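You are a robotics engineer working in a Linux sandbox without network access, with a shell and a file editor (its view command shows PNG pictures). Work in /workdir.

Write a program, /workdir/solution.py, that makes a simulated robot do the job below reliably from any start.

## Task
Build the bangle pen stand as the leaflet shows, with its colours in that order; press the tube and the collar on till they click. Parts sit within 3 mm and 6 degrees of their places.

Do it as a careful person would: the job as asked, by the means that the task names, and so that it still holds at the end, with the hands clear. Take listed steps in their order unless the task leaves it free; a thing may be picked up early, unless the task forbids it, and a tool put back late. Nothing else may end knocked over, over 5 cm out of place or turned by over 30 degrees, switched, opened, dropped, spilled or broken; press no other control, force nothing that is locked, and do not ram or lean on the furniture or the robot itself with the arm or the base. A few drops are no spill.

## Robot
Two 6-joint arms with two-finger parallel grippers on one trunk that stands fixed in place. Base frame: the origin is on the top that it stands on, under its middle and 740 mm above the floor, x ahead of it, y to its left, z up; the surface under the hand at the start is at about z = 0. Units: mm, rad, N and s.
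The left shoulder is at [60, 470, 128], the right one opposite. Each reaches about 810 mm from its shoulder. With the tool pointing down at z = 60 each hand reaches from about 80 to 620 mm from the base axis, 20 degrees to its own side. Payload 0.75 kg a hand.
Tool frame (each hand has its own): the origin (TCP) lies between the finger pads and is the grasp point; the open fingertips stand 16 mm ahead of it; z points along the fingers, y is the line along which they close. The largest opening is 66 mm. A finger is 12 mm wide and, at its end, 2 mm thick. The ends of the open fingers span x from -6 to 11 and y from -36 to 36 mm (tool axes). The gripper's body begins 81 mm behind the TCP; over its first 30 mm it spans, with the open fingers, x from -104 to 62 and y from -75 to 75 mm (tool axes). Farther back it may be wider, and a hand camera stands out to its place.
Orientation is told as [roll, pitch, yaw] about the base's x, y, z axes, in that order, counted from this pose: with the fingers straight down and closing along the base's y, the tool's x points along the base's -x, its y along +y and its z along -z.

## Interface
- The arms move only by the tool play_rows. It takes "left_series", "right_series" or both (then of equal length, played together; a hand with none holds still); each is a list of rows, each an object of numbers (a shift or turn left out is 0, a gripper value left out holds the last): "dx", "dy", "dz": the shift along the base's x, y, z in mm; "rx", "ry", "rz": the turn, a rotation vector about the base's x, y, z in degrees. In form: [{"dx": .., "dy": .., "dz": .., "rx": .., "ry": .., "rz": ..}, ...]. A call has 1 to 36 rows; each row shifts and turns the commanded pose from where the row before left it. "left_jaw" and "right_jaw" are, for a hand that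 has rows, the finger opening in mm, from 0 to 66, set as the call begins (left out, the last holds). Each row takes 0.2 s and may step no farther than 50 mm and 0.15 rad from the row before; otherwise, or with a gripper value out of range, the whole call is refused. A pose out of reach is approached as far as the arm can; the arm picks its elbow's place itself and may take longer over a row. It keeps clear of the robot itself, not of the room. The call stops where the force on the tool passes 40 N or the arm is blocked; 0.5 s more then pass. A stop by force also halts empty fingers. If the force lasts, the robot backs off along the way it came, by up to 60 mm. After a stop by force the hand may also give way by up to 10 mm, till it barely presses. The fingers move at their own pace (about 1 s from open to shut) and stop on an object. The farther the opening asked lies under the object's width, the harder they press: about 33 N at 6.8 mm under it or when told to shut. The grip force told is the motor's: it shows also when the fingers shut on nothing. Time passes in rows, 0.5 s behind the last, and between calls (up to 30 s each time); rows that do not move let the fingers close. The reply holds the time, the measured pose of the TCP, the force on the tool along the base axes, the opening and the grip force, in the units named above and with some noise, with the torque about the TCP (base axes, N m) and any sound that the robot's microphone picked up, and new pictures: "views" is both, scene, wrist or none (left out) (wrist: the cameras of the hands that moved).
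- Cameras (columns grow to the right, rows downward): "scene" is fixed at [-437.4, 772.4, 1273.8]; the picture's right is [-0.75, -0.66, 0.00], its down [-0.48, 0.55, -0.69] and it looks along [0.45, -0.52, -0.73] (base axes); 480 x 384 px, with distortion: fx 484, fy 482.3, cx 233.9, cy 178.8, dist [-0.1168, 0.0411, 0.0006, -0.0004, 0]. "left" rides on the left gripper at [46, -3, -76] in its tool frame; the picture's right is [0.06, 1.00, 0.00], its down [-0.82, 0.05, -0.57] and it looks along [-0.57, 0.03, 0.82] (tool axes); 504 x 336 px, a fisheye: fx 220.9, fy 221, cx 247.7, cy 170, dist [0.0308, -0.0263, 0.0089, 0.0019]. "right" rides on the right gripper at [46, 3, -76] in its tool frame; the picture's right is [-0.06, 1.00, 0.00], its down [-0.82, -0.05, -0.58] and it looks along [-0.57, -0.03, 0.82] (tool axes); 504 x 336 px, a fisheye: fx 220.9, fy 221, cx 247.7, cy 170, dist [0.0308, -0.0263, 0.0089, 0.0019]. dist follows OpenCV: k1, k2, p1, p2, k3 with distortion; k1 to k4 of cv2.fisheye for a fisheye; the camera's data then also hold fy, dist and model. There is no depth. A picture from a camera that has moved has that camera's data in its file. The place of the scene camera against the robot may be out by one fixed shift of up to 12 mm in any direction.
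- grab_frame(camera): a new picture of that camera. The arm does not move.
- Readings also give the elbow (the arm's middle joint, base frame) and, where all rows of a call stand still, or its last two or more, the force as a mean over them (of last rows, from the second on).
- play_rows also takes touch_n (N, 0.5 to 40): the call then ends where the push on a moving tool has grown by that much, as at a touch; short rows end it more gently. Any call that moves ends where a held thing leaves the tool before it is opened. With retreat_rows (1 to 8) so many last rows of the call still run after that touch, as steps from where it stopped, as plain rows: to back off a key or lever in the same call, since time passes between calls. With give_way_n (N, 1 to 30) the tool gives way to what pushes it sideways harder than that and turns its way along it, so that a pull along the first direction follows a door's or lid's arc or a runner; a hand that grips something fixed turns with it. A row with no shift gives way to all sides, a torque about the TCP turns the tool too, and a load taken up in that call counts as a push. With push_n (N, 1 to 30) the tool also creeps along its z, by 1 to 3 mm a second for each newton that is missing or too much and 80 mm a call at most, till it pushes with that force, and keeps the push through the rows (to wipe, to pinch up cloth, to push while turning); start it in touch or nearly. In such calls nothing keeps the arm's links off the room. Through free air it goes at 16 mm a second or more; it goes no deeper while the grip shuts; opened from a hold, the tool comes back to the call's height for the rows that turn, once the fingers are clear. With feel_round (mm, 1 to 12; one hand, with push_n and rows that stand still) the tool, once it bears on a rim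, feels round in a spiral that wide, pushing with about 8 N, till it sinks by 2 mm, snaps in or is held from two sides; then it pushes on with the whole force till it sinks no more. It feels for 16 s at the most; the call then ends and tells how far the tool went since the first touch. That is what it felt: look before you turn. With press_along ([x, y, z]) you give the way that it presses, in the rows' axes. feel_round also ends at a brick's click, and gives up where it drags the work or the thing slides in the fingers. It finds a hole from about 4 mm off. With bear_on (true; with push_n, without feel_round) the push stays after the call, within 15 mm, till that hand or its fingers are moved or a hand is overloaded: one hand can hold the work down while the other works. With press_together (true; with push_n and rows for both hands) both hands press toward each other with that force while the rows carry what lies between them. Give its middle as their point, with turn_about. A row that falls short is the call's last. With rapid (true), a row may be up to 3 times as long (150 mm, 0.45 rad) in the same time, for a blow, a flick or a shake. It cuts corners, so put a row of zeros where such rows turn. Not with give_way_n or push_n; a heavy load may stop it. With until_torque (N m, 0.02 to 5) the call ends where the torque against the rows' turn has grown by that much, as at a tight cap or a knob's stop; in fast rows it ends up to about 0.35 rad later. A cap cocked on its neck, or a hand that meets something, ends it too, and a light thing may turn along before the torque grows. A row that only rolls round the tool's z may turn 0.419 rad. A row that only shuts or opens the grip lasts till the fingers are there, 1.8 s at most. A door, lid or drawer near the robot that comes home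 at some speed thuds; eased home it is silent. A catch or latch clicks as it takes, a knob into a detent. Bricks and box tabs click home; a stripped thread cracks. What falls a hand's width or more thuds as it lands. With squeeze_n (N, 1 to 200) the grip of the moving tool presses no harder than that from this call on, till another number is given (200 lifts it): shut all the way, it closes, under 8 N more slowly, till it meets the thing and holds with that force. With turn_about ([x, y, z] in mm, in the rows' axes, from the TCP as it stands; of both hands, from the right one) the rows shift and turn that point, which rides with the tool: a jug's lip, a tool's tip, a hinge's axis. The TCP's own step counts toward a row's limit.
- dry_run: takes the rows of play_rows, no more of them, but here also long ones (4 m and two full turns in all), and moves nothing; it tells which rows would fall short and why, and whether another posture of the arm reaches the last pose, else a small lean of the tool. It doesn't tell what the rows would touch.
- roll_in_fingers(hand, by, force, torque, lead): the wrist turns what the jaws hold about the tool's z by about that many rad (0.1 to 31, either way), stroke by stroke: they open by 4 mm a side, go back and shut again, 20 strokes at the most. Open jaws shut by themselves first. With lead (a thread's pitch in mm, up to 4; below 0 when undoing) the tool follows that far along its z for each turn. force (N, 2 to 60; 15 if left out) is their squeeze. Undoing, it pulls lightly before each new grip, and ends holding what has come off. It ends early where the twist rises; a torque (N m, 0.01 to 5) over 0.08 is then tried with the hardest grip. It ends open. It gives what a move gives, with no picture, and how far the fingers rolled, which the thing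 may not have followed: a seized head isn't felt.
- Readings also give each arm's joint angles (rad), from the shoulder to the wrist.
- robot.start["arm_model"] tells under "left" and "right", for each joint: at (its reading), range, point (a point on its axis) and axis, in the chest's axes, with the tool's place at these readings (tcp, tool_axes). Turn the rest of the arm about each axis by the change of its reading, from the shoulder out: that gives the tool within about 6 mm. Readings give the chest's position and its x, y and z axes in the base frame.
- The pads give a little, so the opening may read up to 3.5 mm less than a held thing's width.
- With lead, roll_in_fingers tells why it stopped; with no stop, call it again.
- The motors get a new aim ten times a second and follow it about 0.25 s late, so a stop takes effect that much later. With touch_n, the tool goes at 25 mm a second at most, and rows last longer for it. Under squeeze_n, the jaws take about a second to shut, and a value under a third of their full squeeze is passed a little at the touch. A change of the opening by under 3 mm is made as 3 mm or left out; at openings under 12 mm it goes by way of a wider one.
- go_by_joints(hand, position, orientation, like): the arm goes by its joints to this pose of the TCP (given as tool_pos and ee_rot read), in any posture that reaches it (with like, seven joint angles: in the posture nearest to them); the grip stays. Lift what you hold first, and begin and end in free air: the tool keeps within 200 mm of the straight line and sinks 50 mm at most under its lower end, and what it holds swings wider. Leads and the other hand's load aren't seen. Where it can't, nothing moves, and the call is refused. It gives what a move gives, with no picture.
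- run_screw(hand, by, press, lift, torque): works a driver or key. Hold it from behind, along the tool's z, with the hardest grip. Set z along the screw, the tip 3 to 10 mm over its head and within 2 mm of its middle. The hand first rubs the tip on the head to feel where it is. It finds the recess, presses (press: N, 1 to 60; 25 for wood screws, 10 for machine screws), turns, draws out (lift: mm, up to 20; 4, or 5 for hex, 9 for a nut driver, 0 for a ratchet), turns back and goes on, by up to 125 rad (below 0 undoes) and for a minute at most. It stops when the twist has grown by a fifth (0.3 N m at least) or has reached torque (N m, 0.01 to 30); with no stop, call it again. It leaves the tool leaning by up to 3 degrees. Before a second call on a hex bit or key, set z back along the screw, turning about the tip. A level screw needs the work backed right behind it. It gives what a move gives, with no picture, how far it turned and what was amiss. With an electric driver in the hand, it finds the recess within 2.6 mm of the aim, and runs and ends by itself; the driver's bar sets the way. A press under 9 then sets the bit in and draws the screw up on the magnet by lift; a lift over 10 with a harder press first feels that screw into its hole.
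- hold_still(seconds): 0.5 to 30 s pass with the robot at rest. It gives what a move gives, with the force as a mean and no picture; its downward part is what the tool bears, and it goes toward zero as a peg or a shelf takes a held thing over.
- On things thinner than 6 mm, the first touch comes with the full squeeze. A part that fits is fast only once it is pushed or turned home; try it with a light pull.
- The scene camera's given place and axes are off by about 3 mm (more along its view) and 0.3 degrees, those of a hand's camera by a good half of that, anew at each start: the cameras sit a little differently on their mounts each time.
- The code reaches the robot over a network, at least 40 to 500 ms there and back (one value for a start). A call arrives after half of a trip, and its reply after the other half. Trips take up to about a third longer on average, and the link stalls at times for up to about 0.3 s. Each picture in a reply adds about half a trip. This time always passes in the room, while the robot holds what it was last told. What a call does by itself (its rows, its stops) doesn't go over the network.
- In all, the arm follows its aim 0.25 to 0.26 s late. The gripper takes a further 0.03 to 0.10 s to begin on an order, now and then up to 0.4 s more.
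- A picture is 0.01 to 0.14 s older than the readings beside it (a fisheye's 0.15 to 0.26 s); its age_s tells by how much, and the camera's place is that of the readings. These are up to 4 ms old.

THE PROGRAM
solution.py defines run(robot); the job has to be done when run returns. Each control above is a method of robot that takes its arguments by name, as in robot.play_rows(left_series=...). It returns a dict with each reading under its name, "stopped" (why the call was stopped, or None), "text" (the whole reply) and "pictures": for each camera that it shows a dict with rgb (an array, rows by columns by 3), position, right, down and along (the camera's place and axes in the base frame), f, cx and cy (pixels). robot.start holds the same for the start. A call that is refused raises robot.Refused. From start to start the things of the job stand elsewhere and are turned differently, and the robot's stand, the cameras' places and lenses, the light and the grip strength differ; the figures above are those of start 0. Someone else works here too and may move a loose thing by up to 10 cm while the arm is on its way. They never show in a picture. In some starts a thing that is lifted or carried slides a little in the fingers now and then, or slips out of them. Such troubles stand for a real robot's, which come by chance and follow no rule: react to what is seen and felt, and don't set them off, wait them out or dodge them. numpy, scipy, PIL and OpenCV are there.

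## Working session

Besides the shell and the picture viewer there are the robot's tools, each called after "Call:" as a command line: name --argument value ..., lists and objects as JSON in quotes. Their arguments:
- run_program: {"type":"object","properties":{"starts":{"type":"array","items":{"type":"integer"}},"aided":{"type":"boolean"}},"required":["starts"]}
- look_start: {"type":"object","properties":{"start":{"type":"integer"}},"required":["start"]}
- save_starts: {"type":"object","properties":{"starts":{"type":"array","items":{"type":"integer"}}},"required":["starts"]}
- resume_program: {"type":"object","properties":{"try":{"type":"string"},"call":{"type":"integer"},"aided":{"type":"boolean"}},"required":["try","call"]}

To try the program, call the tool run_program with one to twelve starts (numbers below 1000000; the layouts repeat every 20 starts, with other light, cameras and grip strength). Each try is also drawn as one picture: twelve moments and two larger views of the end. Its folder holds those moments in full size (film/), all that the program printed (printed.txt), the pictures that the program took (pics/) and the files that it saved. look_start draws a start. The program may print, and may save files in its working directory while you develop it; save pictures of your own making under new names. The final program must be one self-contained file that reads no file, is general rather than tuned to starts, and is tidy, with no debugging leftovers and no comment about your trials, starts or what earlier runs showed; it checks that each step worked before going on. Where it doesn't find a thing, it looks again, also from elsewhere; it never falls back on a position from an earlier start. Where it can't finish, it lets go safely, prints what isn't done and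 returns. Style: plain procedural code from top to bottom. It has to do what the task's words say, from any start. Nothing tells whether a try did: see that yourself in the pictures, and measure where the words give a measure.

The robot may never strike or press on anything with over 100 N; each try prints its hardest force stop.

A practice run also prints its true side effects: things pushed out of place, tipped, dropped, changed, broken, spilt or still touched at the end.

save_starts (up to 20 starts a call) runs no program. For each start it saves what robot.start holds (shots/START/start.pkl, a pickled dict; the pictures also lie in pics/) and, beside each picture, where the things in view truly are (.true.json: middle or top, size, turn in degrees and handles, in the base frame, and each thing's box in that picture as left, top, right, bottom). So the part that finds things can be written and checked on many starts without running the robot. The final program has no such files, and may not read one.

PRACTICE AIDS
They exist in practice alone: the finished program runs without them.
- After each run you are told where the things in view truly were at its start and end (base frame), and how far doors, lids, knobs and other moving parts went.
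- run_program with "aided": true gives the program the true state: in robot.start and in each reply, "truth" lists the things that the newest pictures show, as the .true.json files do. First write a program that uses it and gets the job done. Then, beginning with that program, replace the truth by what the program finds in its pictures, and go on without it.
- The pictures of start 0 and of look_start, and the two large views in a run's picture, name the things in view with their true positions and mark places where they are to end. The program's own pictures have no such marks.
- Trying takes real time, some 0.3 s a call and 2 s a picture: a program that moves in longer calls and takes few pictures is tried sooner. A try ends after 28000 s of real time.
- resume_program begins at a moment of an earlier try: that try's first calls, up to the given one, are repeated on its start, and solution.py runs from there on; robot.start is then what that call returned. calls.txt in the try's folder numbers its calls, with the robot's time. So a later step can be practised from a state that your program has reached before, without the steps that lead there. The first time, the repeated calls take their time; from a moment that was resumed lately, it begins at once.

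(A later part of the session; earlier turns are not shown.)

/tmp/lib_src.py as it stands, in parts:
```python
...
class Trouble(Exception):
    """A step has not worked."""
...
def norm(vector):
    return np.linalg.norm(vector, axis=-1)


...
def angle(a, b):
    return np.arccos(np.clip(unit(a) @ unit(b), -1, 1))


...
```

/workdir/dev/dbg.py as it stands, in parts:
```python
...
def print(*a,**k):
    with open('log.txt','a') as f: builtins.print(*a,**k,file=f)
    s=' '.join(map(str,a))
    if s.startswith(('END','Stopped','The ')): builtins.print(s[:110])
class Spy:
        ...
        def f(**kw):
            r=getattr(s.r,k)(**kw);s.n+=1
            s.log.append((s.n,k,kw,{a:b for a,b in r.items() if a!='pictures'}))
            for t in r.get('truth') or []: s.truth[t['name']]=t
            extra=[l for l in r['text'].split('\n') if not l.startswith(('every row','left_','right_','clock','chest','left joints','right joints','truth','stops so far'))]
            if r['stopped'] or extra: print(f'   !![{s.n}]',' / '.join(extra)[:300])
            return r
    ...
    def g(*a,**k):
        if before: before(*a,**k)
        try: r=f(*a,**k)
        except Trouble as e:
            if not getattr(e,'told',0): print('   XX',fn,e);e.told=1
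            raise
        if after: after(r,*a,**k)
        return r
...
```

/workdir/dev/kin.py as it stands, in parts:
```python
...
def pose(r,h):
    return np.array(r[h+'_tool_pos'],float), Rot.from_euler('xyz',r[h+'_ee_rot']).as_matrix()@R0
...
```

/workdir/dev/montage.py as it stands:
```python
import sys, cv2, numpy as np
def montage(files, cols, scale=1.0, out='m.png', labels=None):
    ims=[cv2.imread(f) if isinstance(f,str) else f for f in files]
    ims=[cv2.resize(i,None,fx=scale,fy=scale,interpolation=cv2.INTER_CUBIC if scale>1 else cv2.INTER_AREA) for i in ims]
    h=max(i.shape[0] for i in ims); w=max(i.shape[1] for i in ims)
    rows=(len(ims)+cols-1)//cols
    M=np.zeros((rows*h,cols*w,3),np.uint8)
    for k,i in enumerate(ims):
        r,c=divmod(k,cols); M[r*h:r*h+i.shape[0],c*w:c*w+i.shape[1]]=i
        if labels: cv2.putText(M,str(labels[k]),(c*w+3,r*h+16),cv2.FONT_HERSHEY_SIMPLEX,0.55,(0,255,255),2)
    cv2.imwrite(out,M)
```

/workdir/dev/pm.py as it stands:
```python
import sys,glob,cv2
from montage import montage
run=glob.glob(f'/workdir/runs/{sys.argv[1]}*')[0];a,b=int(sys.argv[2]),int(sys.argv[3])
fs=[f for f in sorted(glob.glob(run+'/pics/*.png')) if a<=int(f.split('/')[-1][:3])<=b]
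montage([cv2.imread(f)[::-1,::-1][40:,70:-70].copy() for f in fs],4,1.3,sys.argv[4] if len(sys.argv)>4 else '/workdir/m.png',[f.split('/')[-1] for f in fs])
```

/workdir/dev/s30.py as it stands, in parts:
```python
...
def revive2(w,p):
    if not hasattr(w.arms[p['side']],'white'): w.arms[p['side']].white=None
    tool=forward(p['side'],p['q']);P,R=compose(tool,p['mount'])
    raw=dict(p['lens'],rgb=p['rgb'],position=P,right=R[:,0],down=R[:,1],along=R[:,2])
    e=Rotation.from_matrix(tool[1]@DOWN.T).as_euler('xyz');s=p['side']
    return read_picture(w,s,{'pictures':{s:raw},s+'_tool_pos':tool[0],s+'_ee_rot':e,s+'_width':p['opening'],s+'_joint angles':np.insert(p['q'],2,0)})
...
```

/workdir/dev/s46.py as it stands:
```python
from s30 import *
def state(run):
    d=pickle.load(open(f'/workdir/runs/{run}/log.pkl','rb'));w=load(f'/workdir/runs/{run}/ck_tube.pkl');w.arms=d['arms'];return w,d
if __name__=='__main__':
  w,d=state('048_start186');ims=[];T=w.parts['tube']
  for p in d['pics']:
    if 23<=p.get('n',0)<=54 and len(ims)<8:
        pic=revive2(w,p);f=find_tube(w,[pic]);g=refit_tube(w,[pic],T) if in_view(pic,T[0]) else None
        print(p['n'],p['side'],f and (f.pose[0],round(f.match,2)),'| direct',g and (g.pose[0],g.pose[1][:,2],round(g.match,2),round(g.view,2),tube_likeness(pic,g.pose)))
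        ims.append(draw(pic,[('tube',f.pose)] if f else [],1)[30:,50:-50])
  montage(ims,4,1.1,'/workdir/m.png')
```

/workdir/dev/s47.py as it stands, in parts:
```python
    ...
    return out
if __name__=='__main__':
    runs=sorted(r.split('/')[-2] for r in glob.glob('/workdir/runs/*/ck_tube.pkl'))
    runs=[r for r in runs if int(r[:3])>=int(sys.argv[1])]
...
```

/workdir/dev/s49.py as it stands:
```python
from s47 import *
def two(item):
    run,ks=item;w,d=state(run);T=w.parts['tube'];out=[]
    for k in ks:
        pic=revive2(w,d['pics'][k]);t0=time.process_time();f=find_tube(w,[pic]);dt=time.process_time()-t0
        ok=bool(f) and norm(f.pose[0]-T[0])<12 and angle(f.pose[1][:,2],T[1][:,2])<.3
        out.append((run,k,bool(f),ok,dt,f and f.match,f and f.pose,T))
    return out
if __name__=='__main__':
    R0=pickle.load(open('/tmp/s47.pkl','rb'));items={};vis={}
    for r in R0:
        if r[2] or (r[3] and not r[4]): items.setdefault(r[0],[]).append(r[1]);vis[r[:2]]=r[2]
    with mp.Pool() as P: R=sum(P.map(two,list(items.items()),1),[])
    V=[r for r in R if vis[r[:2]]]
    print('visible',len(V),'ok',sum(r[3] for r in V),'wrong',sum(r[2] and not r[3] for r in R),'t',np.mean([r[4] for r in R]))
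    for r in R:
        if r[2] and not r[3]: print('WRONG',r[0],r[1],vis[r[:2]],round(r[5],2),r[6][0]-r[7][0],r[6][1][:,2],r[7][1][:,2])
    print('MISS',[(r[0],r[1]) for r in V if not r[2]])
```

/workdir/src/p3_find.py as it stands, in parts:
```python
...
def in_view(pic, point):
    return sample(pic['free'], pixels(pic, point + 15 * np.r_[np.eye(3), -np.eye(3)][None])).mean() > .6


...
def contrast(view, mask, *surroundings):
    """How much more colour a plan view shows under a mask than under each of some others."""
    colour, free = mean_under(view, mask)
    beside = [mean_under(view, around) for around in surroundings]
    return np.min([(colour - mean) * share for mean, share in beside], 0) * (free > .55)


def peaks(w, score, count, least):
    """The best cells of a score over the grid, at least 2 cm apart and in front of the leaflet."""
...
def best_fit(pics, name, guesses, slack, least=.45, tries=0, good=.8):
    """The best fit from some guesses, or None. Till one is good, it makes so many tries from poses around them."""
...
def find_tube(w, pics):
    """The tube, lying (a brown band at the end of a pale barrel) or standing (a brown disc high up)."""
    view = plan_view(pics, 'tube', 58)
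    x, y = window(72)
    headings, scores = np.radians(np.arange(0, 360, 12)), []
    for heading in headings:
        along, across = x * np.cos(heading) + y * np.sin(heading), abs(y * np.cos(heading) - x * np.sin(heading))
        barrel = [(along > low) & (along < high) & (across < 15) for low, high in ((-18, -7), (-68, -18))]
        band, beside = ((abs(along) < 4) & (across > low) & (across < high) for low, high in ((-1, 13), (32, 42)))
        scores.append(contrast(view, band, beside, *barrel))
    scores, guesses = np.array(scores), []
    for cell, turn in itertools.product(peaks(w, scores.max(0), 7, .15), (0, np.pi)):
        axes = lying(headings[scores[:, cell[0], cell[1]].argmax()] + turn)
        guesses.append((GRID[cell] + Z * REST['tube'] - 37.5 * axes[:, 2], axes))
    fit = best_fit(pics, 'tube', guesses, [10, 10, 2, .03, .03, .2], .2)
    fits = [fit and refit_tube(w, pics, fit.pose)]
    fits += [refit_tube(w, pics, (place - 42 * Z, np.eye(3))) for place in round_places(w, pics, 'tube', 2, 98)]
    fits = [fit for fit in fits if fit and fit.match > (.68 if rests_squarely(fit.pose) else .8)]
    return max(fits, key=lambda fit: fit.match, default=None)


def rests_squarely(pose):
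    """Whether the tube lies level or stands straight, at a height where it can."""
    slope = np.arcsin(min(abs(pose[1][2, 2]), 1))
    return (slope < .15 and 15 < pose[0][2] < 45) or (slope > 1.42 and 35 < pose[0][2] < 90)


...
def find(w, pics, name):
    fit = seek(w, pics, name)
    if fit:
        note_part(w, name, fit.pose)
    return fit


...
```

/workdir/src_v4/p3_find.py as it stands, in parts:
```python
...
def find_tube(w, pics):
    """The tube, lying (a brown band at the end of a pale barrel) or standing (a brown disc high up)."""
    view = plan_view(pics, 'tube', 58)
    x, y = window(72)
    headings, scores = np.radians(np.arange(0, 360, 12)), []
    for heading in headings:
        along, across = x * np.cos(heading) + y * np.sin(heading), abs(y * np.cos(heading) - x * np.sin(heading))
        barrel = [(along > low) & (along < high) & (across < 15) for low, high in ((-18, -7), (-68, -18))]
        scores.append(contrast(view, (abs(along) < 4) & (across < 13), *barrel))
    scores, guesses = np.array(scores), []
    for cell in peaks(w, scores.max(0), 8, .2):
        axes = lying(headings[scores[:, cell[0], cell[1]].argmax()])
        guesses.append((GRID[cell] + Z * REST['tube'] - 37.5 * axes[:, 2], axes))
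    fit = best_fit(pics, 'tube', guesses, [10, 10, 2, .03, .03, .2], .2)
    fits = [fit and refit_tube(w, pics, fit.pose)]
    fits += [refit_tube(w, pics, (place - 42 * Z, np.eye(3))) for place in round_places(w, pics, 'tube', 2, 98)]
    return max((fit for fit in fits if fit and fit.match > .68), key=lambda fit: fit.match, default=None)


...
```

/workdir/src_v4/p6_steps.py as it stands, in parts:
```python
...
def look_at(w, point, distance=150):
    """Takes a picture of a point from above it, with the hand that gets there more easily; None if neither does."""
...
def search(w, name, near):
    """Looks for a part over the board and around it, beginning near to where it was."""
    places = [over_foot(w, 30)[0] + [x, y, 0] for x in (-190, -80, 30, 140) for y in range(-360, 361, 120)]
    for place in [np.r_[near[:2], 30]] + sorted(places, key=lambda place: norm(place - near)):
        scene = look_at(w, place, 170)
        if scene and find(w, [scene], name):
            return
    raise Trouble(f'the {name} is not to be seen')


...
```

```bash
cd /workdir; grep -l "SEARCH tube" runs/*/log.txt; grep -l "MOVED tube" runs/*/log.txt; python - <<'E'
p='src/p3_find.py';s=open(p).read()
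old=s[s.index("        band, beside = (("):s.index("    scores, guesses = np.array(scores), []")]
s=s.replace(old,"        scores.append(contrast(view, (abs(along) < 4) & (across < 13), *barrel))\n").replace("peaks(w, scores.max(0), 7, .15)","peaks(w, scores.max(0), 8, .2)")
s=s.replace("fit = best_fit(pics, 'tube', guesses, [10, 10, 2, .03, .03, .2], .2)","fit = best_fit(pics, 'tube', guesses, [10, 10, 2, .03, .03, .2], .2, 48, .6)")
open(p,'w').write(s)
E
cd dev; time OMP_NUM_THREADS=1 python s49.py
```

```text
runs/019_start106/log.txt
runs/020_start106/log.txt
runs/021_start101/log.txt
runs/021_start102/log.txt
runs/021_start103/log.txt
runs/030_start145/log.txt
runs/030_start146/log.txt
runs/030_start147/log.txt
runs/030_start148/log.txt
runs/031_start149/log.txt
runs/031_start150/log.txt
runs/031_start151/log.txt
runs/031_start152/log.txt
runs/032_start157/log.txt
runs/039_start217/log.txt
runs/040_start215/log.txt
runs/047_start186/log.txt
runs/048_start186/log.txt
runs/021_start101/log.txt
runs/048_start173/log.txt
runs/048_start176/log.txt
runs/048_start186/log.txt
runs/048_start200/log.txt
visible 138 ok 109 wrong 13 t 2.471416861563635
WRONG 032_start154 12 False 0.7 [ 120.76 -165.64  -12.52] [-0.22  0.97  0.04] [ 0.69  0.73 -0.01]
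WRONG 032_start156 3 False 0.71 [-0.08  0.29  0.6 ] [ 0.43  0.9  -0.09] [-0.37 -0.93  0.01]
WRONG 039_start217 12 False 0.8 [-0.69 -1.43 -0.39] [-0.88 -0.48 -0.02] [0.86 0.51 0.01]
WRONG 040_start174 12 False 0.8 [0.17 0.35 0.03] [-0.67 -0.73 -0.1 ] [0.69 0.73 0.  ]
WRONG 040_start217 12 False 0.78 [-0.47 -1.12 -0.36] [-0.88 -0.47 -0.02] [0.86 0.51 0.01]
WRONG 043_start226 3 False 0.74 [ 1.61 -0.57 -3.05] [-0.75  0.65 -0.04] [ 0.71 -0.71 -0.  ]
WRONG 043_start226 5 False 0.75 [ 3.41 -1.6  -2.33] [-0.69  0.72 -0.11] [ 0.71 -0.71 -0.  ]
WRONG 043_start226 6 False 0.69 [-1.31  0.05 -1.62] [-0.64  0.76 -0.08] [ 0.71 -0.71 -0.  ]
WRONG 043_start226 9 False 0.72 [ 64.64 -43.41 -13.64] [-0.7   0.72  0.  ] [ 0.71 -0.71 -0.  ]
WRONG 047_start183 3 False 0.73 [  2.08 -12.72 -12.05] [ 0.21  0.98 -0.06] [-0.16 -0.99 -0.01]
WRONG 047_start186 7 True 0.7 [ 19.54 -52.92 -13.53] [-0.56 -0.83 -0.01] [ 0.7  -0.71 -0.01]
WRONG 047_start196 3 False 0.76 [-0.43  0.22  0.23] [ 0.45  0.89 -0.05] [-0.37 -0.93  0.01]
WRONG 048_start176 3 False 0.8 [-0.73  0.93 -0.32] [ 0.44  0.89 -0.05] [-0.37 -0.93  0.01]
MISS [('031_start149', 2), ('031_start150', 0), ('031_start150', 7), ('032_start157', 0), ('032_start157', 14), ('033_start161', 3), ('033_start164', 0), ('033_start164', 4), ('033_start165', 0), ('039_start213', 1), ('039_start213', 2), ('039_start213', 7), ('039_start213', 8), ('039_start215', 8), ('040_start179', 7), ('040_start215', 8), ('043_start226', 7), ('043_start226', 8), ('043_start226', 14), ('043_start228', 5), ('047_start180', 7), ('047_start186', 8), ('047_start195', 6), ('047_start195', 8), ('047_start196', 7), ('048_start173', 7), ('048_start186', 7), ('048_start186', 8)]
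real	3m32.458s
user	6m52.675s
sys	0m1.308s
```

```bash
cd /workdir; python - <<'E'
p='src/p3_find.py';s=open(p).read()
s=s.replace("        scores.append(contrast(view, (abs(along) < 4) & (across < 13), *barrel))\n","""        band, beside = ((abs(along) < 4) & (across > low) & (across < high) for low, high in ((-1, 13), (44, 60)))
        scores.append(contrast(view, band, beside, *barrel))
""")
open(p,'w').write(s)
E
cd dev; time OMP_NUM_THREADS=1 python s49.py | grep -v "^WRONG.*False"
```

```text
visible 138 ok 104 wrong 9 t 2.9594361293757583
MISS [('031_start149', 2), ('031_start150', 7), ('031_start151', 7), ('032_start156', 0), ('032_start157', 0), ('032_start157', 14), ('033_start160', 0), ('033_start161', 7), ('033_start161', 8), ('033_start164', 0), ('033_start164', 4), ('033_start165', 0), ('033_start165', 7), ('039_start1015', 0), ('039_start1015', 6), ('039_start213', 2), ('039_start213', 8), ('039_start215', 0), ('039_start215', 6), ('039_start215', 13), ('040_start179', 7), ('040_start179', 8), ('040_start215', 0), ('040_start215', 6), ('040_start215', 13), ('043_start226', 7), ('043_start226', 14), ('047_start195', 0), ('047_start195', 6), ('047_start195', 13), ('048_start176', 0), ('048_start186', 7), ('048_start186', 8), ('048_start200', 7)]
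real	4m10.924s
user	8m13.253s
sys	0m1.417s
```

```bash
cd /workdir; python - <<'E'
p='src/p3_find.py';s=open(p).read()
s=s.replace("""        band, beside = ((abs(along) < 4) & (across > low) & (across < high) for low, high in ((-1, 13), (44, 60)))
        scores.append(contrast(view, band, beside, *barrel))
""","        scores.append(contrast(view, (abs(along) < 4) & (across < 13), *barrel))\n")
open(p,'w').write(s)
E
cd dev; cat > s51.py <<'E'
from s46 import *
for run,a,b in (('048_start186',23,54),('047_start186',20,70)):
    w,d=state(run);T=w.parts['tube'];S=[]
    print(run,T[0],T[1][:,2])
    for p in d['pics']:
        if a<=p.get('n',0)<=b and len(S)<8:
            pic=revive2(w,p);S.append(pic);f=find_tube(w,[pic]);g=find_tube(w,S[-3:]) if len(S)>1 else None
            print(p['n'],p['side'],in_view(pic,T[0]),f and (f.pose[0],f.pose[1][:,2],round(f.match,2)),'| joint',g and (g.pose[0],g.pose[1][:,2],round(g.match,2)))
E
OMP_NUM_THREADS=1 python s51.py
```

```text
048_start186 [475.13  28.04  38.56] [ 0.7  -0.72 -0.02]
25 left True (array([477.59,  25.83,  36.92]), array([ 0.7 , -0.71, -0.  ]), np.float64(0.89)) | joint None
27 left True None | joint (array([477.61,  25.68,  36.81]), array([ 0.7 , -0.71, -0.  ]), np.float64(0.89))
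30 right True None | joint (array([476.77,  26.57,  38.  ]), array([ 0.7 , -0.72,  0.02]), np.float64(0.77))
33 left True (array([477.53,  24.91,  36.6 ]), array([ 0.71, -0.71,  0.  ]), np.float64(0.84)) | joint None
36 left True None | joint (array([475.94,  28.06,  39.48]), array([ 0.7 , -0.71, -0.02]), np.float64(0.69))
39 left True None | joint None
41 left False None | joint None
43 left False None | joint None
047_start186 [475.63  27.62  38.5 ] [ 0.7  -0.71 -0.01]
20 left True (array([397.76,  72.  ,  36.09]), array([ 0.76, -0.65,  0.02]), np.float64(0.71)) | joint None
22 left True None | joint None
24 left True None | joint (array([397.49,  71.75,  36.59]), array([ 0.76, -0.65, -0.  ]), np.float64(0.87))
27 right True None | joint (array([397.47,  71.75,  36.59]), array([ 0.76, -0.65, -0.  ]), np.float64(0.86))
30 left False None | joint (array([452.89, 278.3 ,  35.71]), array([ 0.95, -0.03,  0.31]), np.float64(0.83))
32 left False None | joint (array([397.57,  71.77,  37.19]), array([ 0.76, -0.65,  0.02]), np.float64(0.83))
35 right True (array([398.34,  71.68,  36.08]), array([ 0.75, -0.66,  0.01]), np.float64(0.84)) | joint (array([397.88,  71.41,  36.64]), array([ 0.75, -0.66,  0.01]), np.float64(0.84))
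38 left False None | joint (array([398.42,  71.78,  35.79]), array([ 0.75, -0.66,  0.02]), np.float64(0.84))
```

```bash
cd /workdir; python - <<'E'
p='src/p3_find.py';s=open(p).read()
s=s.replace("(.68 if rests_squarely(fit.pose) else .8)","(.68 if rests_squarely(fit.pose) else .84)")
open(p,'w').write(s)
p='src/p6_steps.py';s=open(p).read()
old=s[s.index("    for place in [np.r_[near[:2], 30]]"):s.index("    raise Trouble(f'the {name} is not to be seen')")]
new='''    scenes = []
    for place in [np.r_[near[:2], 30]] + sorted(places, key=lambda place: norm(place - near)):
        scene = look_at(w, place, 170)
        if scene:
            scenes = scenes[-2:] + [scene]
            if find(w, [scene], name) or (len(scenes) > 1 and find(w, scenes, name)):
                return
'''
s=s.replace(old,new);open(p,'w').write(s)
E
cd dev; cat > s52.py <<'E'
from s47 import *
def three(run):
    try: w,d=state(run)
    except Exception: return None
    if 'tube' not in w.parts: return run,'no tube'
    T=w.parts['tube'];pics=[revive2(w,p) for p in d['pics'][:16] if 'n' not in p and 'rgb' in p]
    if len(pics)<16: return None
    t=time.process_time();f=find_tube(w,pics)
    return run,f and (round(norm(f.pose[0]-T[0]),1),round(np.degrees(angle(f.pose[1][:,2],T[1][:,2]))),round(float(f.match),2)),round(time.process_time()-t)
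if __name__=='__main__':
    runs=sorted(r.split('/')[-2] for r in glob.glob('/workdir/runs/*/ck_tube.pkl'))
    with mp.Pool() as P:
        for r in P.map(three,[r for r in runs if int(r[:3])>=27],1):
            if r: print(r[0][4:].replace('start',''),*[tuple(map(float,x)) if isinstance(x,tuple) else x for x in r[1:]],end=' | ')
E
time OMP_NUM_THREADS=1 python s52.py
```

```text
122 (0.1, 0.0, 0.82) 3 | 123 (0.1, 0.0, 0.77) 7 | 124 (0.2, 0.0, 0.85) 3 | 125 (0.2, 0.0, 0.83) 3 | 126 (0.0, 0.0, 0.78) 4 | 127 (0.1, 0.0, 0.84) 3 | 127 (0.0, 0.0, 0.83) 3 | 128 (0.0, 0.0, 0.81) 3 | 129 (0.0, 0.0, 0.87) 3 | 130 (0.1, 0.0, 0.82) 3 | 131 (0.0, 0.0, 0.83) 3 | 132 (0.1, 0.0, 0.78) 5 | 140 (0.1, 0.0, 0.85) 3 | 141 (0.1, 0.0, 0.87) 3 | 142 (0.2, 0.0, 0.8) 3 | 143 (0.1, 0.0, 0.79) 3 | 144 (0.1, 0.0, 0.83) 3 | 155 (0.1, 0.0, 0.78) 5 | 145 (0.1, 0.0, 0.86) 3 | 146 no tube | 147 (0.0, 0.0, 0.85) 3 | 148 (0.0, 0.0, 0.79) 3 | 149 (0.1, 0.0, 0.8) 3 | 150 (0.1, 0.0, 0.79) 3 | 151 (0.5, 1.0, 0.83) 3 | 152 (0.1, 0.0, 0.79) 2 | 153 (0.4, 0.0, 0.84) 3 | 154 (0.0, 0.0, 0.81) 3 | 156 (0.0, 0.0, 0.82) 3 | 157 (0.0, 0.0, 0.76) 5 | 160 (0.0, 0.0, 0.87) 3 | 161 (0.1, 0.0, 0.91) 3 | 162 (0.2, 0.0, 0.81) 3 | 163 (0.0, 0.0, 0.82) 3 | 164 (0.2, 0.0, 0.74) 7 | 165 (0.2, 0.0, 0.81) 3 | 1015 (0.3, 0.0, 0.69) 7 | 213 (0.1, 0.0, 0.78) 3 | 215 (0.1, 0.0, 0.83) 3 | 217 (0.0, 0.0, 0.79) 3 | 168 (0.0, 0.0, 0.83) 3 | 171 (0.1, 0.0, 0.86) 3 | 174 (0.0, 0.0, 0.76) 3 | 179 (0.0, 0.0, 0.85) 3 | 215 (0.0, 0.0, 0.8) 3 | 217 (0.0, 0.0, 0.79) 3 | 225 (0.0, 0.0, 0.85) 3 | 226 (0.0, 0.0, 0.76) 8 | 228 (0.0, 0.0, 0.8) 3 | 180 (0.0, 0.0, 0.84) 4 | 183 (0.0, 0.0, 0.82) 4 | 186 (0.0, 0.0, 0.79) 7 | 188 (0.0, 0.0, 0.81) 3 | 195 (0.0, 0.0, 0.71) 8 | 196 (0.0, 0.0, 0.82) 4 | 173 (0.0, 0.0, 0.83) 4 | 176 (0.0, 0.0, 0.85) 3 | 186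 (0.1, 1.0, 0.77) 8 | 200 (0.0, 0.0, 0.83) 3 | 
real	2m1.608s
user	3m55.245s
sys	0m3.037s
```

```bash
cd /workdir; cat src/p*.py > solution.py; awk 'length>120{print FILENAME": "FNR}' solution.py; python -m pyflakes solution.py 2>&1 | head; python -c "
import ast,re
s=open('solution.py').read();t=ast.parse(s)
names=[n.name for n in t.body if isinstance(n,(ast.FunctionDef,ast.ClassDef))]+[x.id for n in t.body if isinstance(n,ast.Assign) for tg in n.targets for x in ast.walk(tg) if isinstance(x,ast.Name)]
print([n for n in set(names) if len(re.findall(r'\b'+n+r'\b',s))<2])"; grep -n "open(\|pickle\|truth" solution.py; wc -l solution.py; rm -rf src_v4; cp -r src src_v4
```

```text
python3.13: No module named pyflakes
['run']
1671 solution.py
```

Call:
run_program --starts '[232,233,234,235,236,237]'

```text
start 232: the program ran to its end; ended at 672 s after 360 calls; force stops 0; side effects: none; picture: runs/049_start232/film.png
truly, at the start (base frame, mm): red silk bangle middle [303.0, 260.0, 20.0], turned -90.0 degrees; yellow silk bangle middle [169.0, 7.0, 8.0], turned -168.0 degrees; green silk bangle middle [317.0, -80.0, 20.0], turned -89.0 degrees; blue silk bangle middle [198.0, 121.0, 18.0], turned 100.0 degrees; pink silk bangle middle [190.0, -155.0, 16.0], turned 140.0 degrees; card divider middle [333.0, 151.0, 58.0], turned 125.0 degrees; card tube middle [468.0, 165.0, 37.0], turned -162.0 degrees; pearl collar middle [461.0, -123.0, 18.0], turned -19.0 degrees; purple silk bangle middle [413.0, 240.0, 20.0], turned -90.0 degrees; round foot middle [303.0, 40.0, 25.0], turned -90.0 degrees; cream work board middle [343.0, 40.0, 10.0], turned -90.0 degrees; pen stand leaflet middle [623.0, 68.0, 133.0], turned -93.0 degrees
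truly, at the end (base frame, mm): red silk bangle middle [302.0, 40.0, 36.0], turned -115.0 degrees; yellow silk bangle middle [303.0, 39.0, 51.0], turned 173.0 degrees; green silk bangle middle [303.0, 40.0, 66.0], turned -89.0 degrees; blue silk bangle middle [302.0, 41.0, 81.0], turned 140.0 degrees; pink silk bangle middle [302.0, 40.0, 96.0], turned 109.0 degrees; card divider middle [304.0, 40.0, 84.0], turned 89.0 degrees; card tube middle [303.0, 40.0, 70.0], turned 166.0 degrees; pearl collar middle [303.0, 40.0, 110.0], turned 2.0 degrees; purple silk bangle middle [413.0, 240.0, 20.0], turned -90.0 degrees; round foot middle [303.0, 40.0, 25.0], turned -90.0 degrees; cream work board middle [343.0, 40.0, 10.0], turned -90.0 degrees; thin bangle middle [258.0, 720.0, 18.0], turned -90.0 degrees; thin bangle middle [356.0, 720.0, 18.0], turned -90.0 degrees; bangle rest middle [258.0, 720.0, 8.0], turned -90.0 degrees; thin bangle middle [160.0, 720.0, 18.0], turned -90.0 degrees
The pen stand is built.

start 233: the program ran to its end; ended at 702 s after 346 calls; force stops 0; side effects: none; picture: runs/049_start233/film.png
truly, at the start (base frame, mm): red silk bangle middle [303.0, 260.0, 20.0], turned -90.0 degrees; yellow silk bangle middle [225.0, -63.0, 20.0], turned -70.0 degrees; green silk bangle middle [348.0, -91.0, 20.0], turned 83.0 degrees; blue silk bangle middle [181.0, 139.0, 14.0], turned 12.0 degrees; pink silk bangle middle [165.0, 29.0, 8.0], turned 1.0 degrees; card divider middle [441.0, 147.0, 58.0], turned -74.0 degrees; card tube middle [392.0, 76.0, 37.0], turned -179.0 degrees; pearl collar middle [457.0, -129.0, 18.0], turned 135.0 degrees; round foot middle [303.0, 40.0, 25.0], turned -90.0 degrees; cream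 work board middle [343.0, 40.0, 10.0], turned -90.0 degrees; purple silk bangle middle [413.0, 240.0, 20.0], turned -90.0 degrees; pen stand leaflet middle [613.0, 40.0, 133.0], turned -90.0 degrees
truly, at the end (base frame, mm): red silk bangle middle [304.0, 39.0, 36.0], turned -98.0 degrees; yellow silk bangle middle [304.0, 39.0, 51.0], turned -61.0 degrees; green silk bangle middle [304.0, 39.0, 66.0], turned 92.0 degrees; blue silk bangle middle [305.0, 40.0, 81.0], turned 42.0 degrees; pink silk bangle middle [304.0, 39.0, 96.0], turned -9.0 degrees; card divider middle [303.0, 41.0, 84.0], turned -90.0 degrees; card tube middle [304.0, 40.0, 70.0], turned 33.0 degrees; pearl collar middle [304.0, 40.0, 110.0], turned 165.0 degrees; purple silk bangle middle [413.0, 240.0, 20.0], turned -90.0 degrees; round foot middle [304.0, 40.0, 25.0], turned -90.0 degrees; cream work board middle [343.0, 40.0, 10.0], turned -90.0 degrees; thin bangle middle [258.0, 720.0, 18.0], turned -90.0 degrees; thin bangle middle [356.0, 720.0, 18.0], turned -90.0 degrees; bangle rest middle [258.0, 720.0, 8.0], turned -90.0 degrees; thin bangle middle [160.0, 720.0, 18.0], turned -90.0 degrees
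The pen stand is built.

start 234: the program ran to its end; ended at 643 s after 352 calls; force stops 0; side effects: none; picture: runs/049_start234/film.png
truly, at the start (base frame, mm): red silk bangle middle [303.0, 210.0, 20.0], turned -90.0 degrees; yellow silk bangle middle [170.0, 47.0, 8.0], turned -177.0 degrees; green silk bangle middle [334.0, -191.0, 20.0], turned 155.0 degrees; blue silk bangle middle [206.0, 177.0, 20.0], turned 112.0 degrees; pink silk bangle middle [225.0, -246.0, 20.0], turned 116.0 degrees; card divider middle [446.0, -139.0, 58.0], turned 24.0 degrees; card tube middle [416.0, -15.0, 37.0], turned 152.0 degrees; pearl collar middle [423.0, -230.0, 18.0], turned -90.0 degrees; round foot middle [303.0, -10.0, 25.0], turned -90.0 degrees; cream work board middle [343.0, -10.0, 10.0], turned -90.0 degrees; purple silk bangle middle [413.0, 190.0, 20.0], turned -90.0 degrees; pen stand leaflet middle [608.0, 6.0, 133.0], turned -87.0 degrees
truly, at the end (base frame, mm): red silk bangle middle [304.0, -11.0, 36.0], turned 144.0 degrees; yellow silk bangle middle [304.0, -11.0, 51.0], turned -148.0 degrees; green silk bangle middle [303.0, -12.0, 66.0], turned 156.0 degrees; blue silk bangle middle [304.0, -11.0, 81.0], turned -8.0 degrees; pink silk bangle middle [303.0, -10.0, 96.0], turned 129.0 degrees; card divider middle [303.0, -10.0, 84.0], turned 91.0 degrees; card tube middle [303.0, -11.0, 70.0], turned 162.0 degrees; pearl collar middle [303.0, -11.0, 110.0], turned -60.0 degrees; purple silk bangle middle [413.0, 190.0, 20.0], turned -90.0 degrees; thin bangle middle [258.0, 670.0, 18.0], turned -90.0 degrees; bangle rest middle [258.0, 670.0, 8.0], turned -90.0 degrees; round foot middle [303.0, -11.0, 25.0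], turned -88.0 degrees; cream work board middle [343.0, -10.0, 10.0], turned -90.0 degrees
The pen stand is built.

start 235: the program ran to its end; ended at 600 s after 348 calls; force stops 0; side effects: none; picture: runs/049_start235/film.png
truly, at the start (base frame, mm): red silk bangle middle [370.0, -47.0, 20.0], turned -109.0 degrees; yellow silk bangle middle [176.0, -180.0, 20.0], turned 149.0 degrees; green silk bangle middle [330.0, -168.0, 20.0], turned 49.0 degrees; blue silk bangle middle [144.0, 29.0, 17.0], turned 164.0 degrees; pink silk bangle middle [154.0, -333.0, 15.0], turned 14.0 degrees; card divider middle [431.0, -177.0, 58.0], turned 90.0 degrees; card tube middle [300.0, 64.0, 37.0], turned 151.0 degrees; pearl collar middle [383.0, -281.0, 18.0], turned -90.0 degrees; thin bangle middle [306.0, 620.0, 18.0], turned -90.0 degrees; thin bangle middle [208.0, 620.0, 18.0], turned -90.0 degrees; bangle rest middle [208.0, 620.0, 8.0], turned -90.0 degrees; tight pompom middle [338.0, 725.0, 17.0], turned -90.0 degrees; round foot middle [253.0, -60.0, 25.0], turned -90.0 degrees; hanging ring middle [258.0, 725.0, 4.0], turned -90.0 degrees; cream work board middle [293.0, -60.0, 10.0], turned -90.0 degrees; loose pearl middle [188.0, 725.0, 17.0], turned -90.0 degrees
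truly, at the end (base frame, mm): red silk bangle middle [253.0, -59.0, 36.0], turned -103.0 degrees; yellow silk bangle middle [252.0, -59.0, 51.0], turned 152.0 degrees; green silk bangle middle [252.0, -59.0, 66.0], turned 80.0 degrees; blue silk bangle middle [252.0, -60.0, 81.0], turned -101.0 degrees; pink silk bangle middle [252.0, -60.0, 96.0], turned 129.0 degrees; card divider middle [252.0, -60.0, 84.0], turned -179.0 degrees; card tube middle [252.0, -60.0, 70.0], turned 59.0 degrees; pearl collar middle [252.0, -60.0, 110.0], turned -61.0 degrees; purple silk bangle middle [363.0, 140.0, 20.0], turned -90.0 degrees; thin bangle middle [306.0, 620.0, 18.0], turned -90.0 degrees; thin bangle middle [208.0, 620.0, 18.0], turned -90.0 degrees; bangle rest middle [208.0, 620.0, 8.0], turned -90.0 degrees; round foot middle [252.0, -60.0, 25.0], turned -90.0 degrees; cream work board middle [293.0, -60.0, 10.0], turned -90.0 degrees; tight pompom middle [338.0, 725.0, 17.0], turned -90.0 degrees; pen stand leaflet middle [579.0, -54.0, 133.0], turned -88.0 degrees
The pen stand is built.

start 236: the program ran to its end; ended at 674 s after 374 calls; force stops 0; side effects: none; picture: runs/049_start236/film.png
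truly, at the start (base frame, mm): red silk bangle middle [253.0, 210.0, 20.0], turned -90.0 degrees; yellow silk bangle middle [110.0, -51.0, 8.0], turned 93.0 degrees; green silk bangle middle [272.0, -155.0, 20.0], turned 1.0 degrees; blue silk bangle middle [155.0, 238.0, 20.0], turned 19.0 degrees; pink silk bangle middle [189.0, -212.0, 20.0], turned 71.0 degrees; card divider middle [351.0, -85.0, 58.0], turned -93.0 degrees; card tube middle [401.0, -3.0, 37.0], turned 176.0 degrees; pearl collar middle [411.0, -229.0, 18.0], turned 28.0 degrees; purple silk bangle middle [363.0, 190.0, 20.0], turned -90.0 degrees; round foot middle [253.0, -10.0, 25.0], turned -90.0 degrees; cream work board middle [293.0, -10.0, 10.0], turned -90.0 degrees; pen stand leaflet middle [576.0, -9.0, 133.0], turned -90.0 degrees
truly, at the end (base frame, mm): red silk bangle middle [253.0, -10.0, 36.0], turned -100.0 degrees; yellow silk bangle middle [253.0, -10.0, 51.0], turned 40.0 degrees; green silk bangle middle [252.0, -12.0, 66.0], turned -10.0 degrees; blue silk bangle middle [253.0, -10.0, 81.0], turned 18.0 degrees; pink silk bangle middle [253.0, -11.0, 96.0], turned 80.0 degrees; card divider middle [253.0, -10.0, 84.0], turned -88.0 degrees; card tube middle [252.0, -11.0, 70.0], turned -33.0 degrees; pearl collar middle [252.0, -11.0, 110.0], turned -43.0 degrees; purple silk bangle middle [363.0, 190.0, 20.0], turned -90.0 degrees; thin bangle middle [306.0, 670.0, 18.0], turned -90.0 degrees; thin bangle middle [208.0, 670.0, 18.0], turned -90.0 degrees; bangle rest middle [208.0, 670.0, 8.0], turned -90.0 degrees; round foot middle [252.0, -11.0, 25.0], turned -91.0 degrees; cream work board middle [293.0, -10.0, 10.0], turned -90.0 degrees; thin bangle middle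 [110.0, 670.0, 18.0], turned -90.0 degrees
The pen stand is built.

start 237: the program ran to its end; ended at 1977 s after 757 calls; force stops 0; side effects: none; picture: runs/049_start237/film.png
truly, at the start (base frame, mm): red silk bangle middle [316.0, 134.0, 20.0], turned 164.0 degrees; yellow silk bangle middle [206.0, 113.0, 20.0], turned -176.0 degrees; green silk bangle middle [342.0, -202.0, 20.0], turned -120.0 degrees; blue silk bangle middle [200.0, 222.0, 19.0], turned -116.0 degrees; pink silk bangle middle [191.0, -50.0, 16.0], turned -128.0 degrees; card divider middle [478.0, 115.0, 58.0], turned -91.0 degrees; card tube middle [434.0, 18.0, 37.0], turned 122.0 degrees; pearl collar middle [465.0, -194.0, 18.0], turned 162.0 degrees; round foot middle [303.0, -10.0, 25.0], turned -90.0 degrees; purple silk bangle middle [413.0, 190.0, 20.0], turned -90.0 degrees; cream work board middle [343.0, -10.0, 10.0], turned -90.0 degrees; pen stand leaflet middle [618.0, 6.0, 133.0], turned -91.0 degrees
truly, at the end (base frame, mm): red silk bangle middle [305.0, -11.0, 36.0], turned 154.0 degrees; yellow silk bangle middle [304.0, -11.0, 51.0], turned -162.0 degrees; green silk bangle middle [304.0, -12.0, 66.0], turned -103.0 degrees; blue silk bangle middle [303.0, -10.0, 81.0], turned -78.0 degrees; pink silk bangle middle [303.0, -10.0, 96.0], turned -160.0 degrees; card divider middle [305.0, -11.0, 84.0], turned -175.0 degrees; card tube middle [304.0, -11.0, 70.0], turned 177.0 degrees; pearl collar middle [321.0, -25.0, 110.0], turned 65.0 degrees; purple silk bangle middle [413.0, 190.0, 20.0], turned -90.0 degrees; thin bangle middle [258.0, 670.0, 18.0], turned -90.0 degrees; thin bangle middle [356.0, 670.0, 18.0], turned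 -90.0 degrees; bangle rest middle [258.0, 670.0, 8.0], turned -90.0 degrees; thin bangle middle [160.0, 670.0, 18.0], turned -90.0 degrees; round foot middle [304.0, -11.0, 25.0], turned -91.0 degrees; cream work board middle [343.0, -10.0, 10.0], turned -90.0 degrees
collar: the right arm was stopped: stopped in row 34 (right hand): the held thing left the tool; the commanded pose is now the measured one
collar: there is no room to take the collar
collar: the collar cannot be taken
collar: there is no room to take the collar
collar: there is no room to take the collar
collar: there is no room to take the collar
Stopped: the collar is not in its place. Not done: collar.
```

View /workdir/runs/049_start237/film.png

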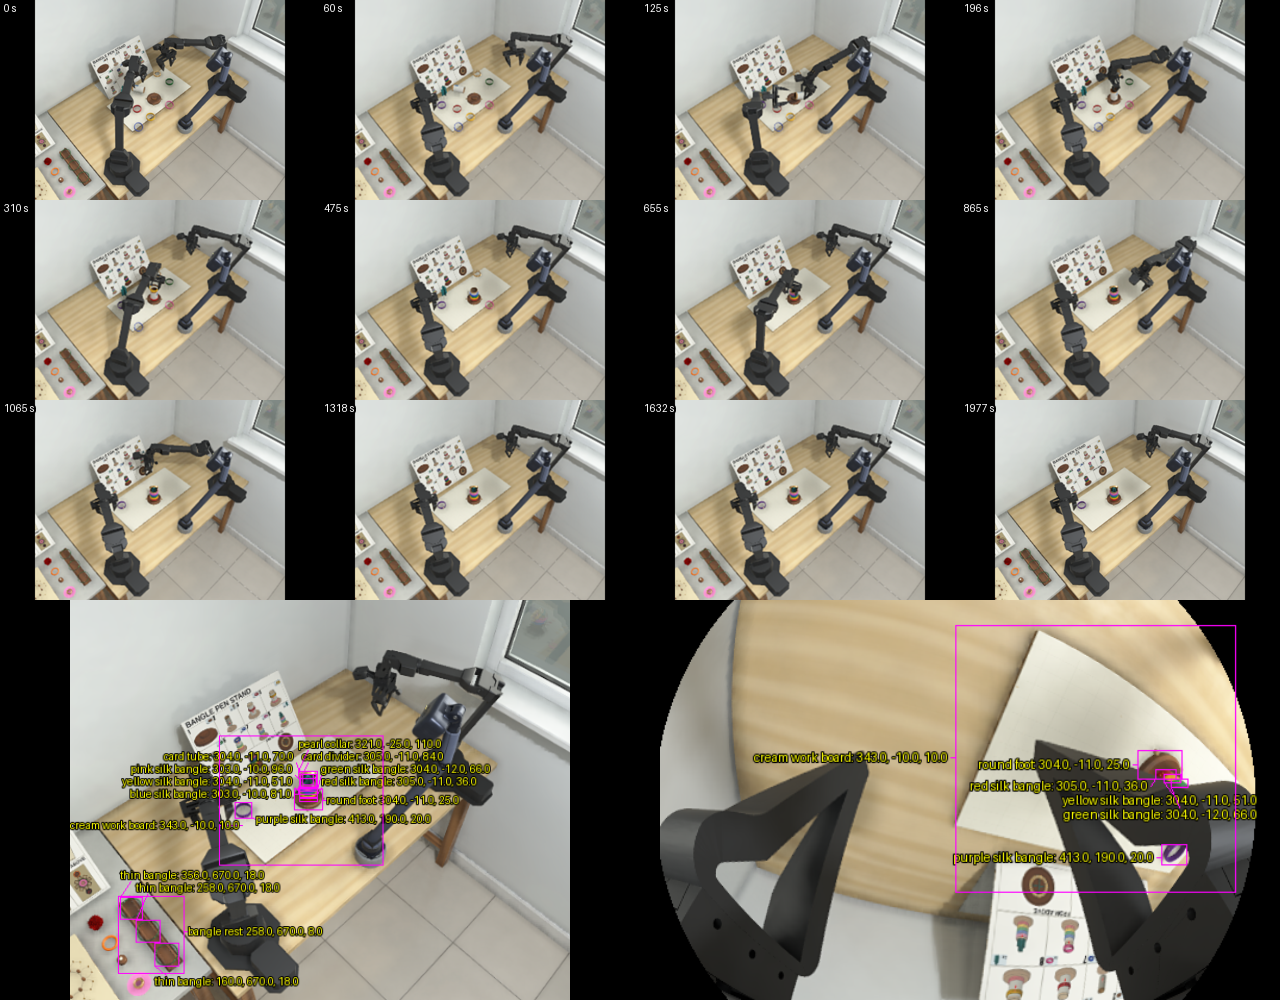

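```bash
cd /workdir/runs/049_start237; ls pics | grep png | tr '\n' ' ' | cut -c1-2500; echo; grep -n "left the tool" calls.txt | cut -c1-200; sed -n 295,345p calls.txt | cut -c1-200
```

```text
000_left.png 000_right.png 000_scene.png 002_left.png 004_left.png 006_left.png 008_left.png 009_left.png 011_left.png 012_left.png 015_right.png 017_right.png 019_right.png 021_right.png 022_right.png 024_right.png 025_right.png 032_right.png 034_right.png 042_right.png 045_right.png 048_left.png 050_left.png 062_left.png 066_left.png 073_left.png 082_left.png 090_left.png 093_right.png 113_left.png 116_left.png 123_left.png 126_left.png 130_left.png 136_left.png 151_left.png 154_left.png 156_left.png 164_left.png 166_left.png 173_left.png 179_left.png 194_left.png 198_right.png 200_right.png 208_right.png 210_right.png 213_right.png 220_right.png 231_right.png 235_left.png 237_left.png 245_left.png 247_left.png 250_left.png 256_left.png 267_left.png 272_right.png 274_right.png 280_right.png 282_right.png 287_right.png 293_right.png 301_right.png 306_left.png 308_left.png 316_left.png 319_left.png 323_left.png 328_left.png 345_left.png 349_right.png 351_right.png 359_right.png 361_right.png 364_right.png 367_left.png 371_right.png 373_right.png 375_right.png 377_right.png 380_left.png 384_right.png 386_right.png 389_left.png 394_right.png 398_right.png 400_right.png 402_right.png 404_right.png 406_right.png 408_right.png 410_right.png 412_right.png 415_right.png 417_right.png 421_right.png 423_right.png 425_right.png 427_right.png 430_right.png 432_right.png 435_left.png 438_right.png 442_right.png 447_right.png 449_right.png 451_right.png 456_left.png 459_left.png 462_left.png 465_right.png 468_left.png 471_right.png 474_left.png 477_right.png 481_left.png 484_right.png 486_right.png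 489_left.png 492_right.png 494_right.png 498_left.png 501_right.png 504_left.png 507_right.png 510_right.png 512_right.png 514_right.png 517_right.png 519_right.png 521_right.png 524_left.png 527_right.png 530_right.png 532_right.png 534_right.png 536_right.png 539_right.png 543_left.png 546_right.png 548_right.png 551_left.png 554_right.png 557_left.png 561_right.png 564_left.png 568_right.png 570_right.png 572_right.png 575_right.png 577_right.png 579_right.png 581_right.png 584_right.png 587_right.png 589_right.png 591_right.png 593_right.png 595_right.png 598_left.png 601_right.png 604_left.png 607_right.png 611_left.png 615_right.png 618_right.png 620_right.png 624_right.png 627_right.png 629_right.png 631_right.png 636_right.png 640_right.png 642_right.png 644_right.png 648_left.png 650_left.png 652_left.png 655_right.png 659_left.png 662_right.png 665_left.png 668_rig

295 590.7 s play_rows
296 592.4 s play_rows
297 593.5 s play_rows
298 594.9 s play_rows
299 596.6 s play_rows
300 599.3 s play_rows
301 600.1 s play_rows
302 604.4 s play_rows
303 604.5 s dry_run
304 612.4 s play_rows
305 613.3 s play_rows
306 615.2 s play_rows
307 616.1 s play_rows
308 617.7 s play_rows
309 619.0 s play_rows
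310 620.2 s play_rows
311 621.5 s play_rows
312 624.0 s play_rows
313 626.0 s play_rows
314 626.9 s play_rows
315 635.1 s play_rows
316 636.0 s play_rows
317 642.2 s play_rows
318 645.0 s play_rows
319 645.9 s play_rows
320 649.9 s play_rows
321 653.8 s play_rows
322 654.6 s play_rows
323 659.4 s play_rows
324 663.9 s play_rows
325 664.7 s play_rows
326 668.6 s play_rows
327 669.5 s play_rows
328 673.1 s play_rows
329 674.0 s play_rows
330 677.3 s play_rows
331 678.2 s play_rows
332 682.5 s play_rows
333 685.6 s play_rows
334 686.5 s play_rows
335 691.5 s play_rows
336 695.3 s play_rows
337 696.2 s play_rows
338 701.7 s play_rows
339 702.6 s play_rows
340 707.8 s play_rows
341 711.1 s play_rows
342 712.0 s play_rows
343 717.0 s play_rows
344 717.1 s dry_run
345 725.0 s play_rows
```

```bash
cd /workdir/dev; python pm.py 049_start237 359 389
```

```text
(no output)
```

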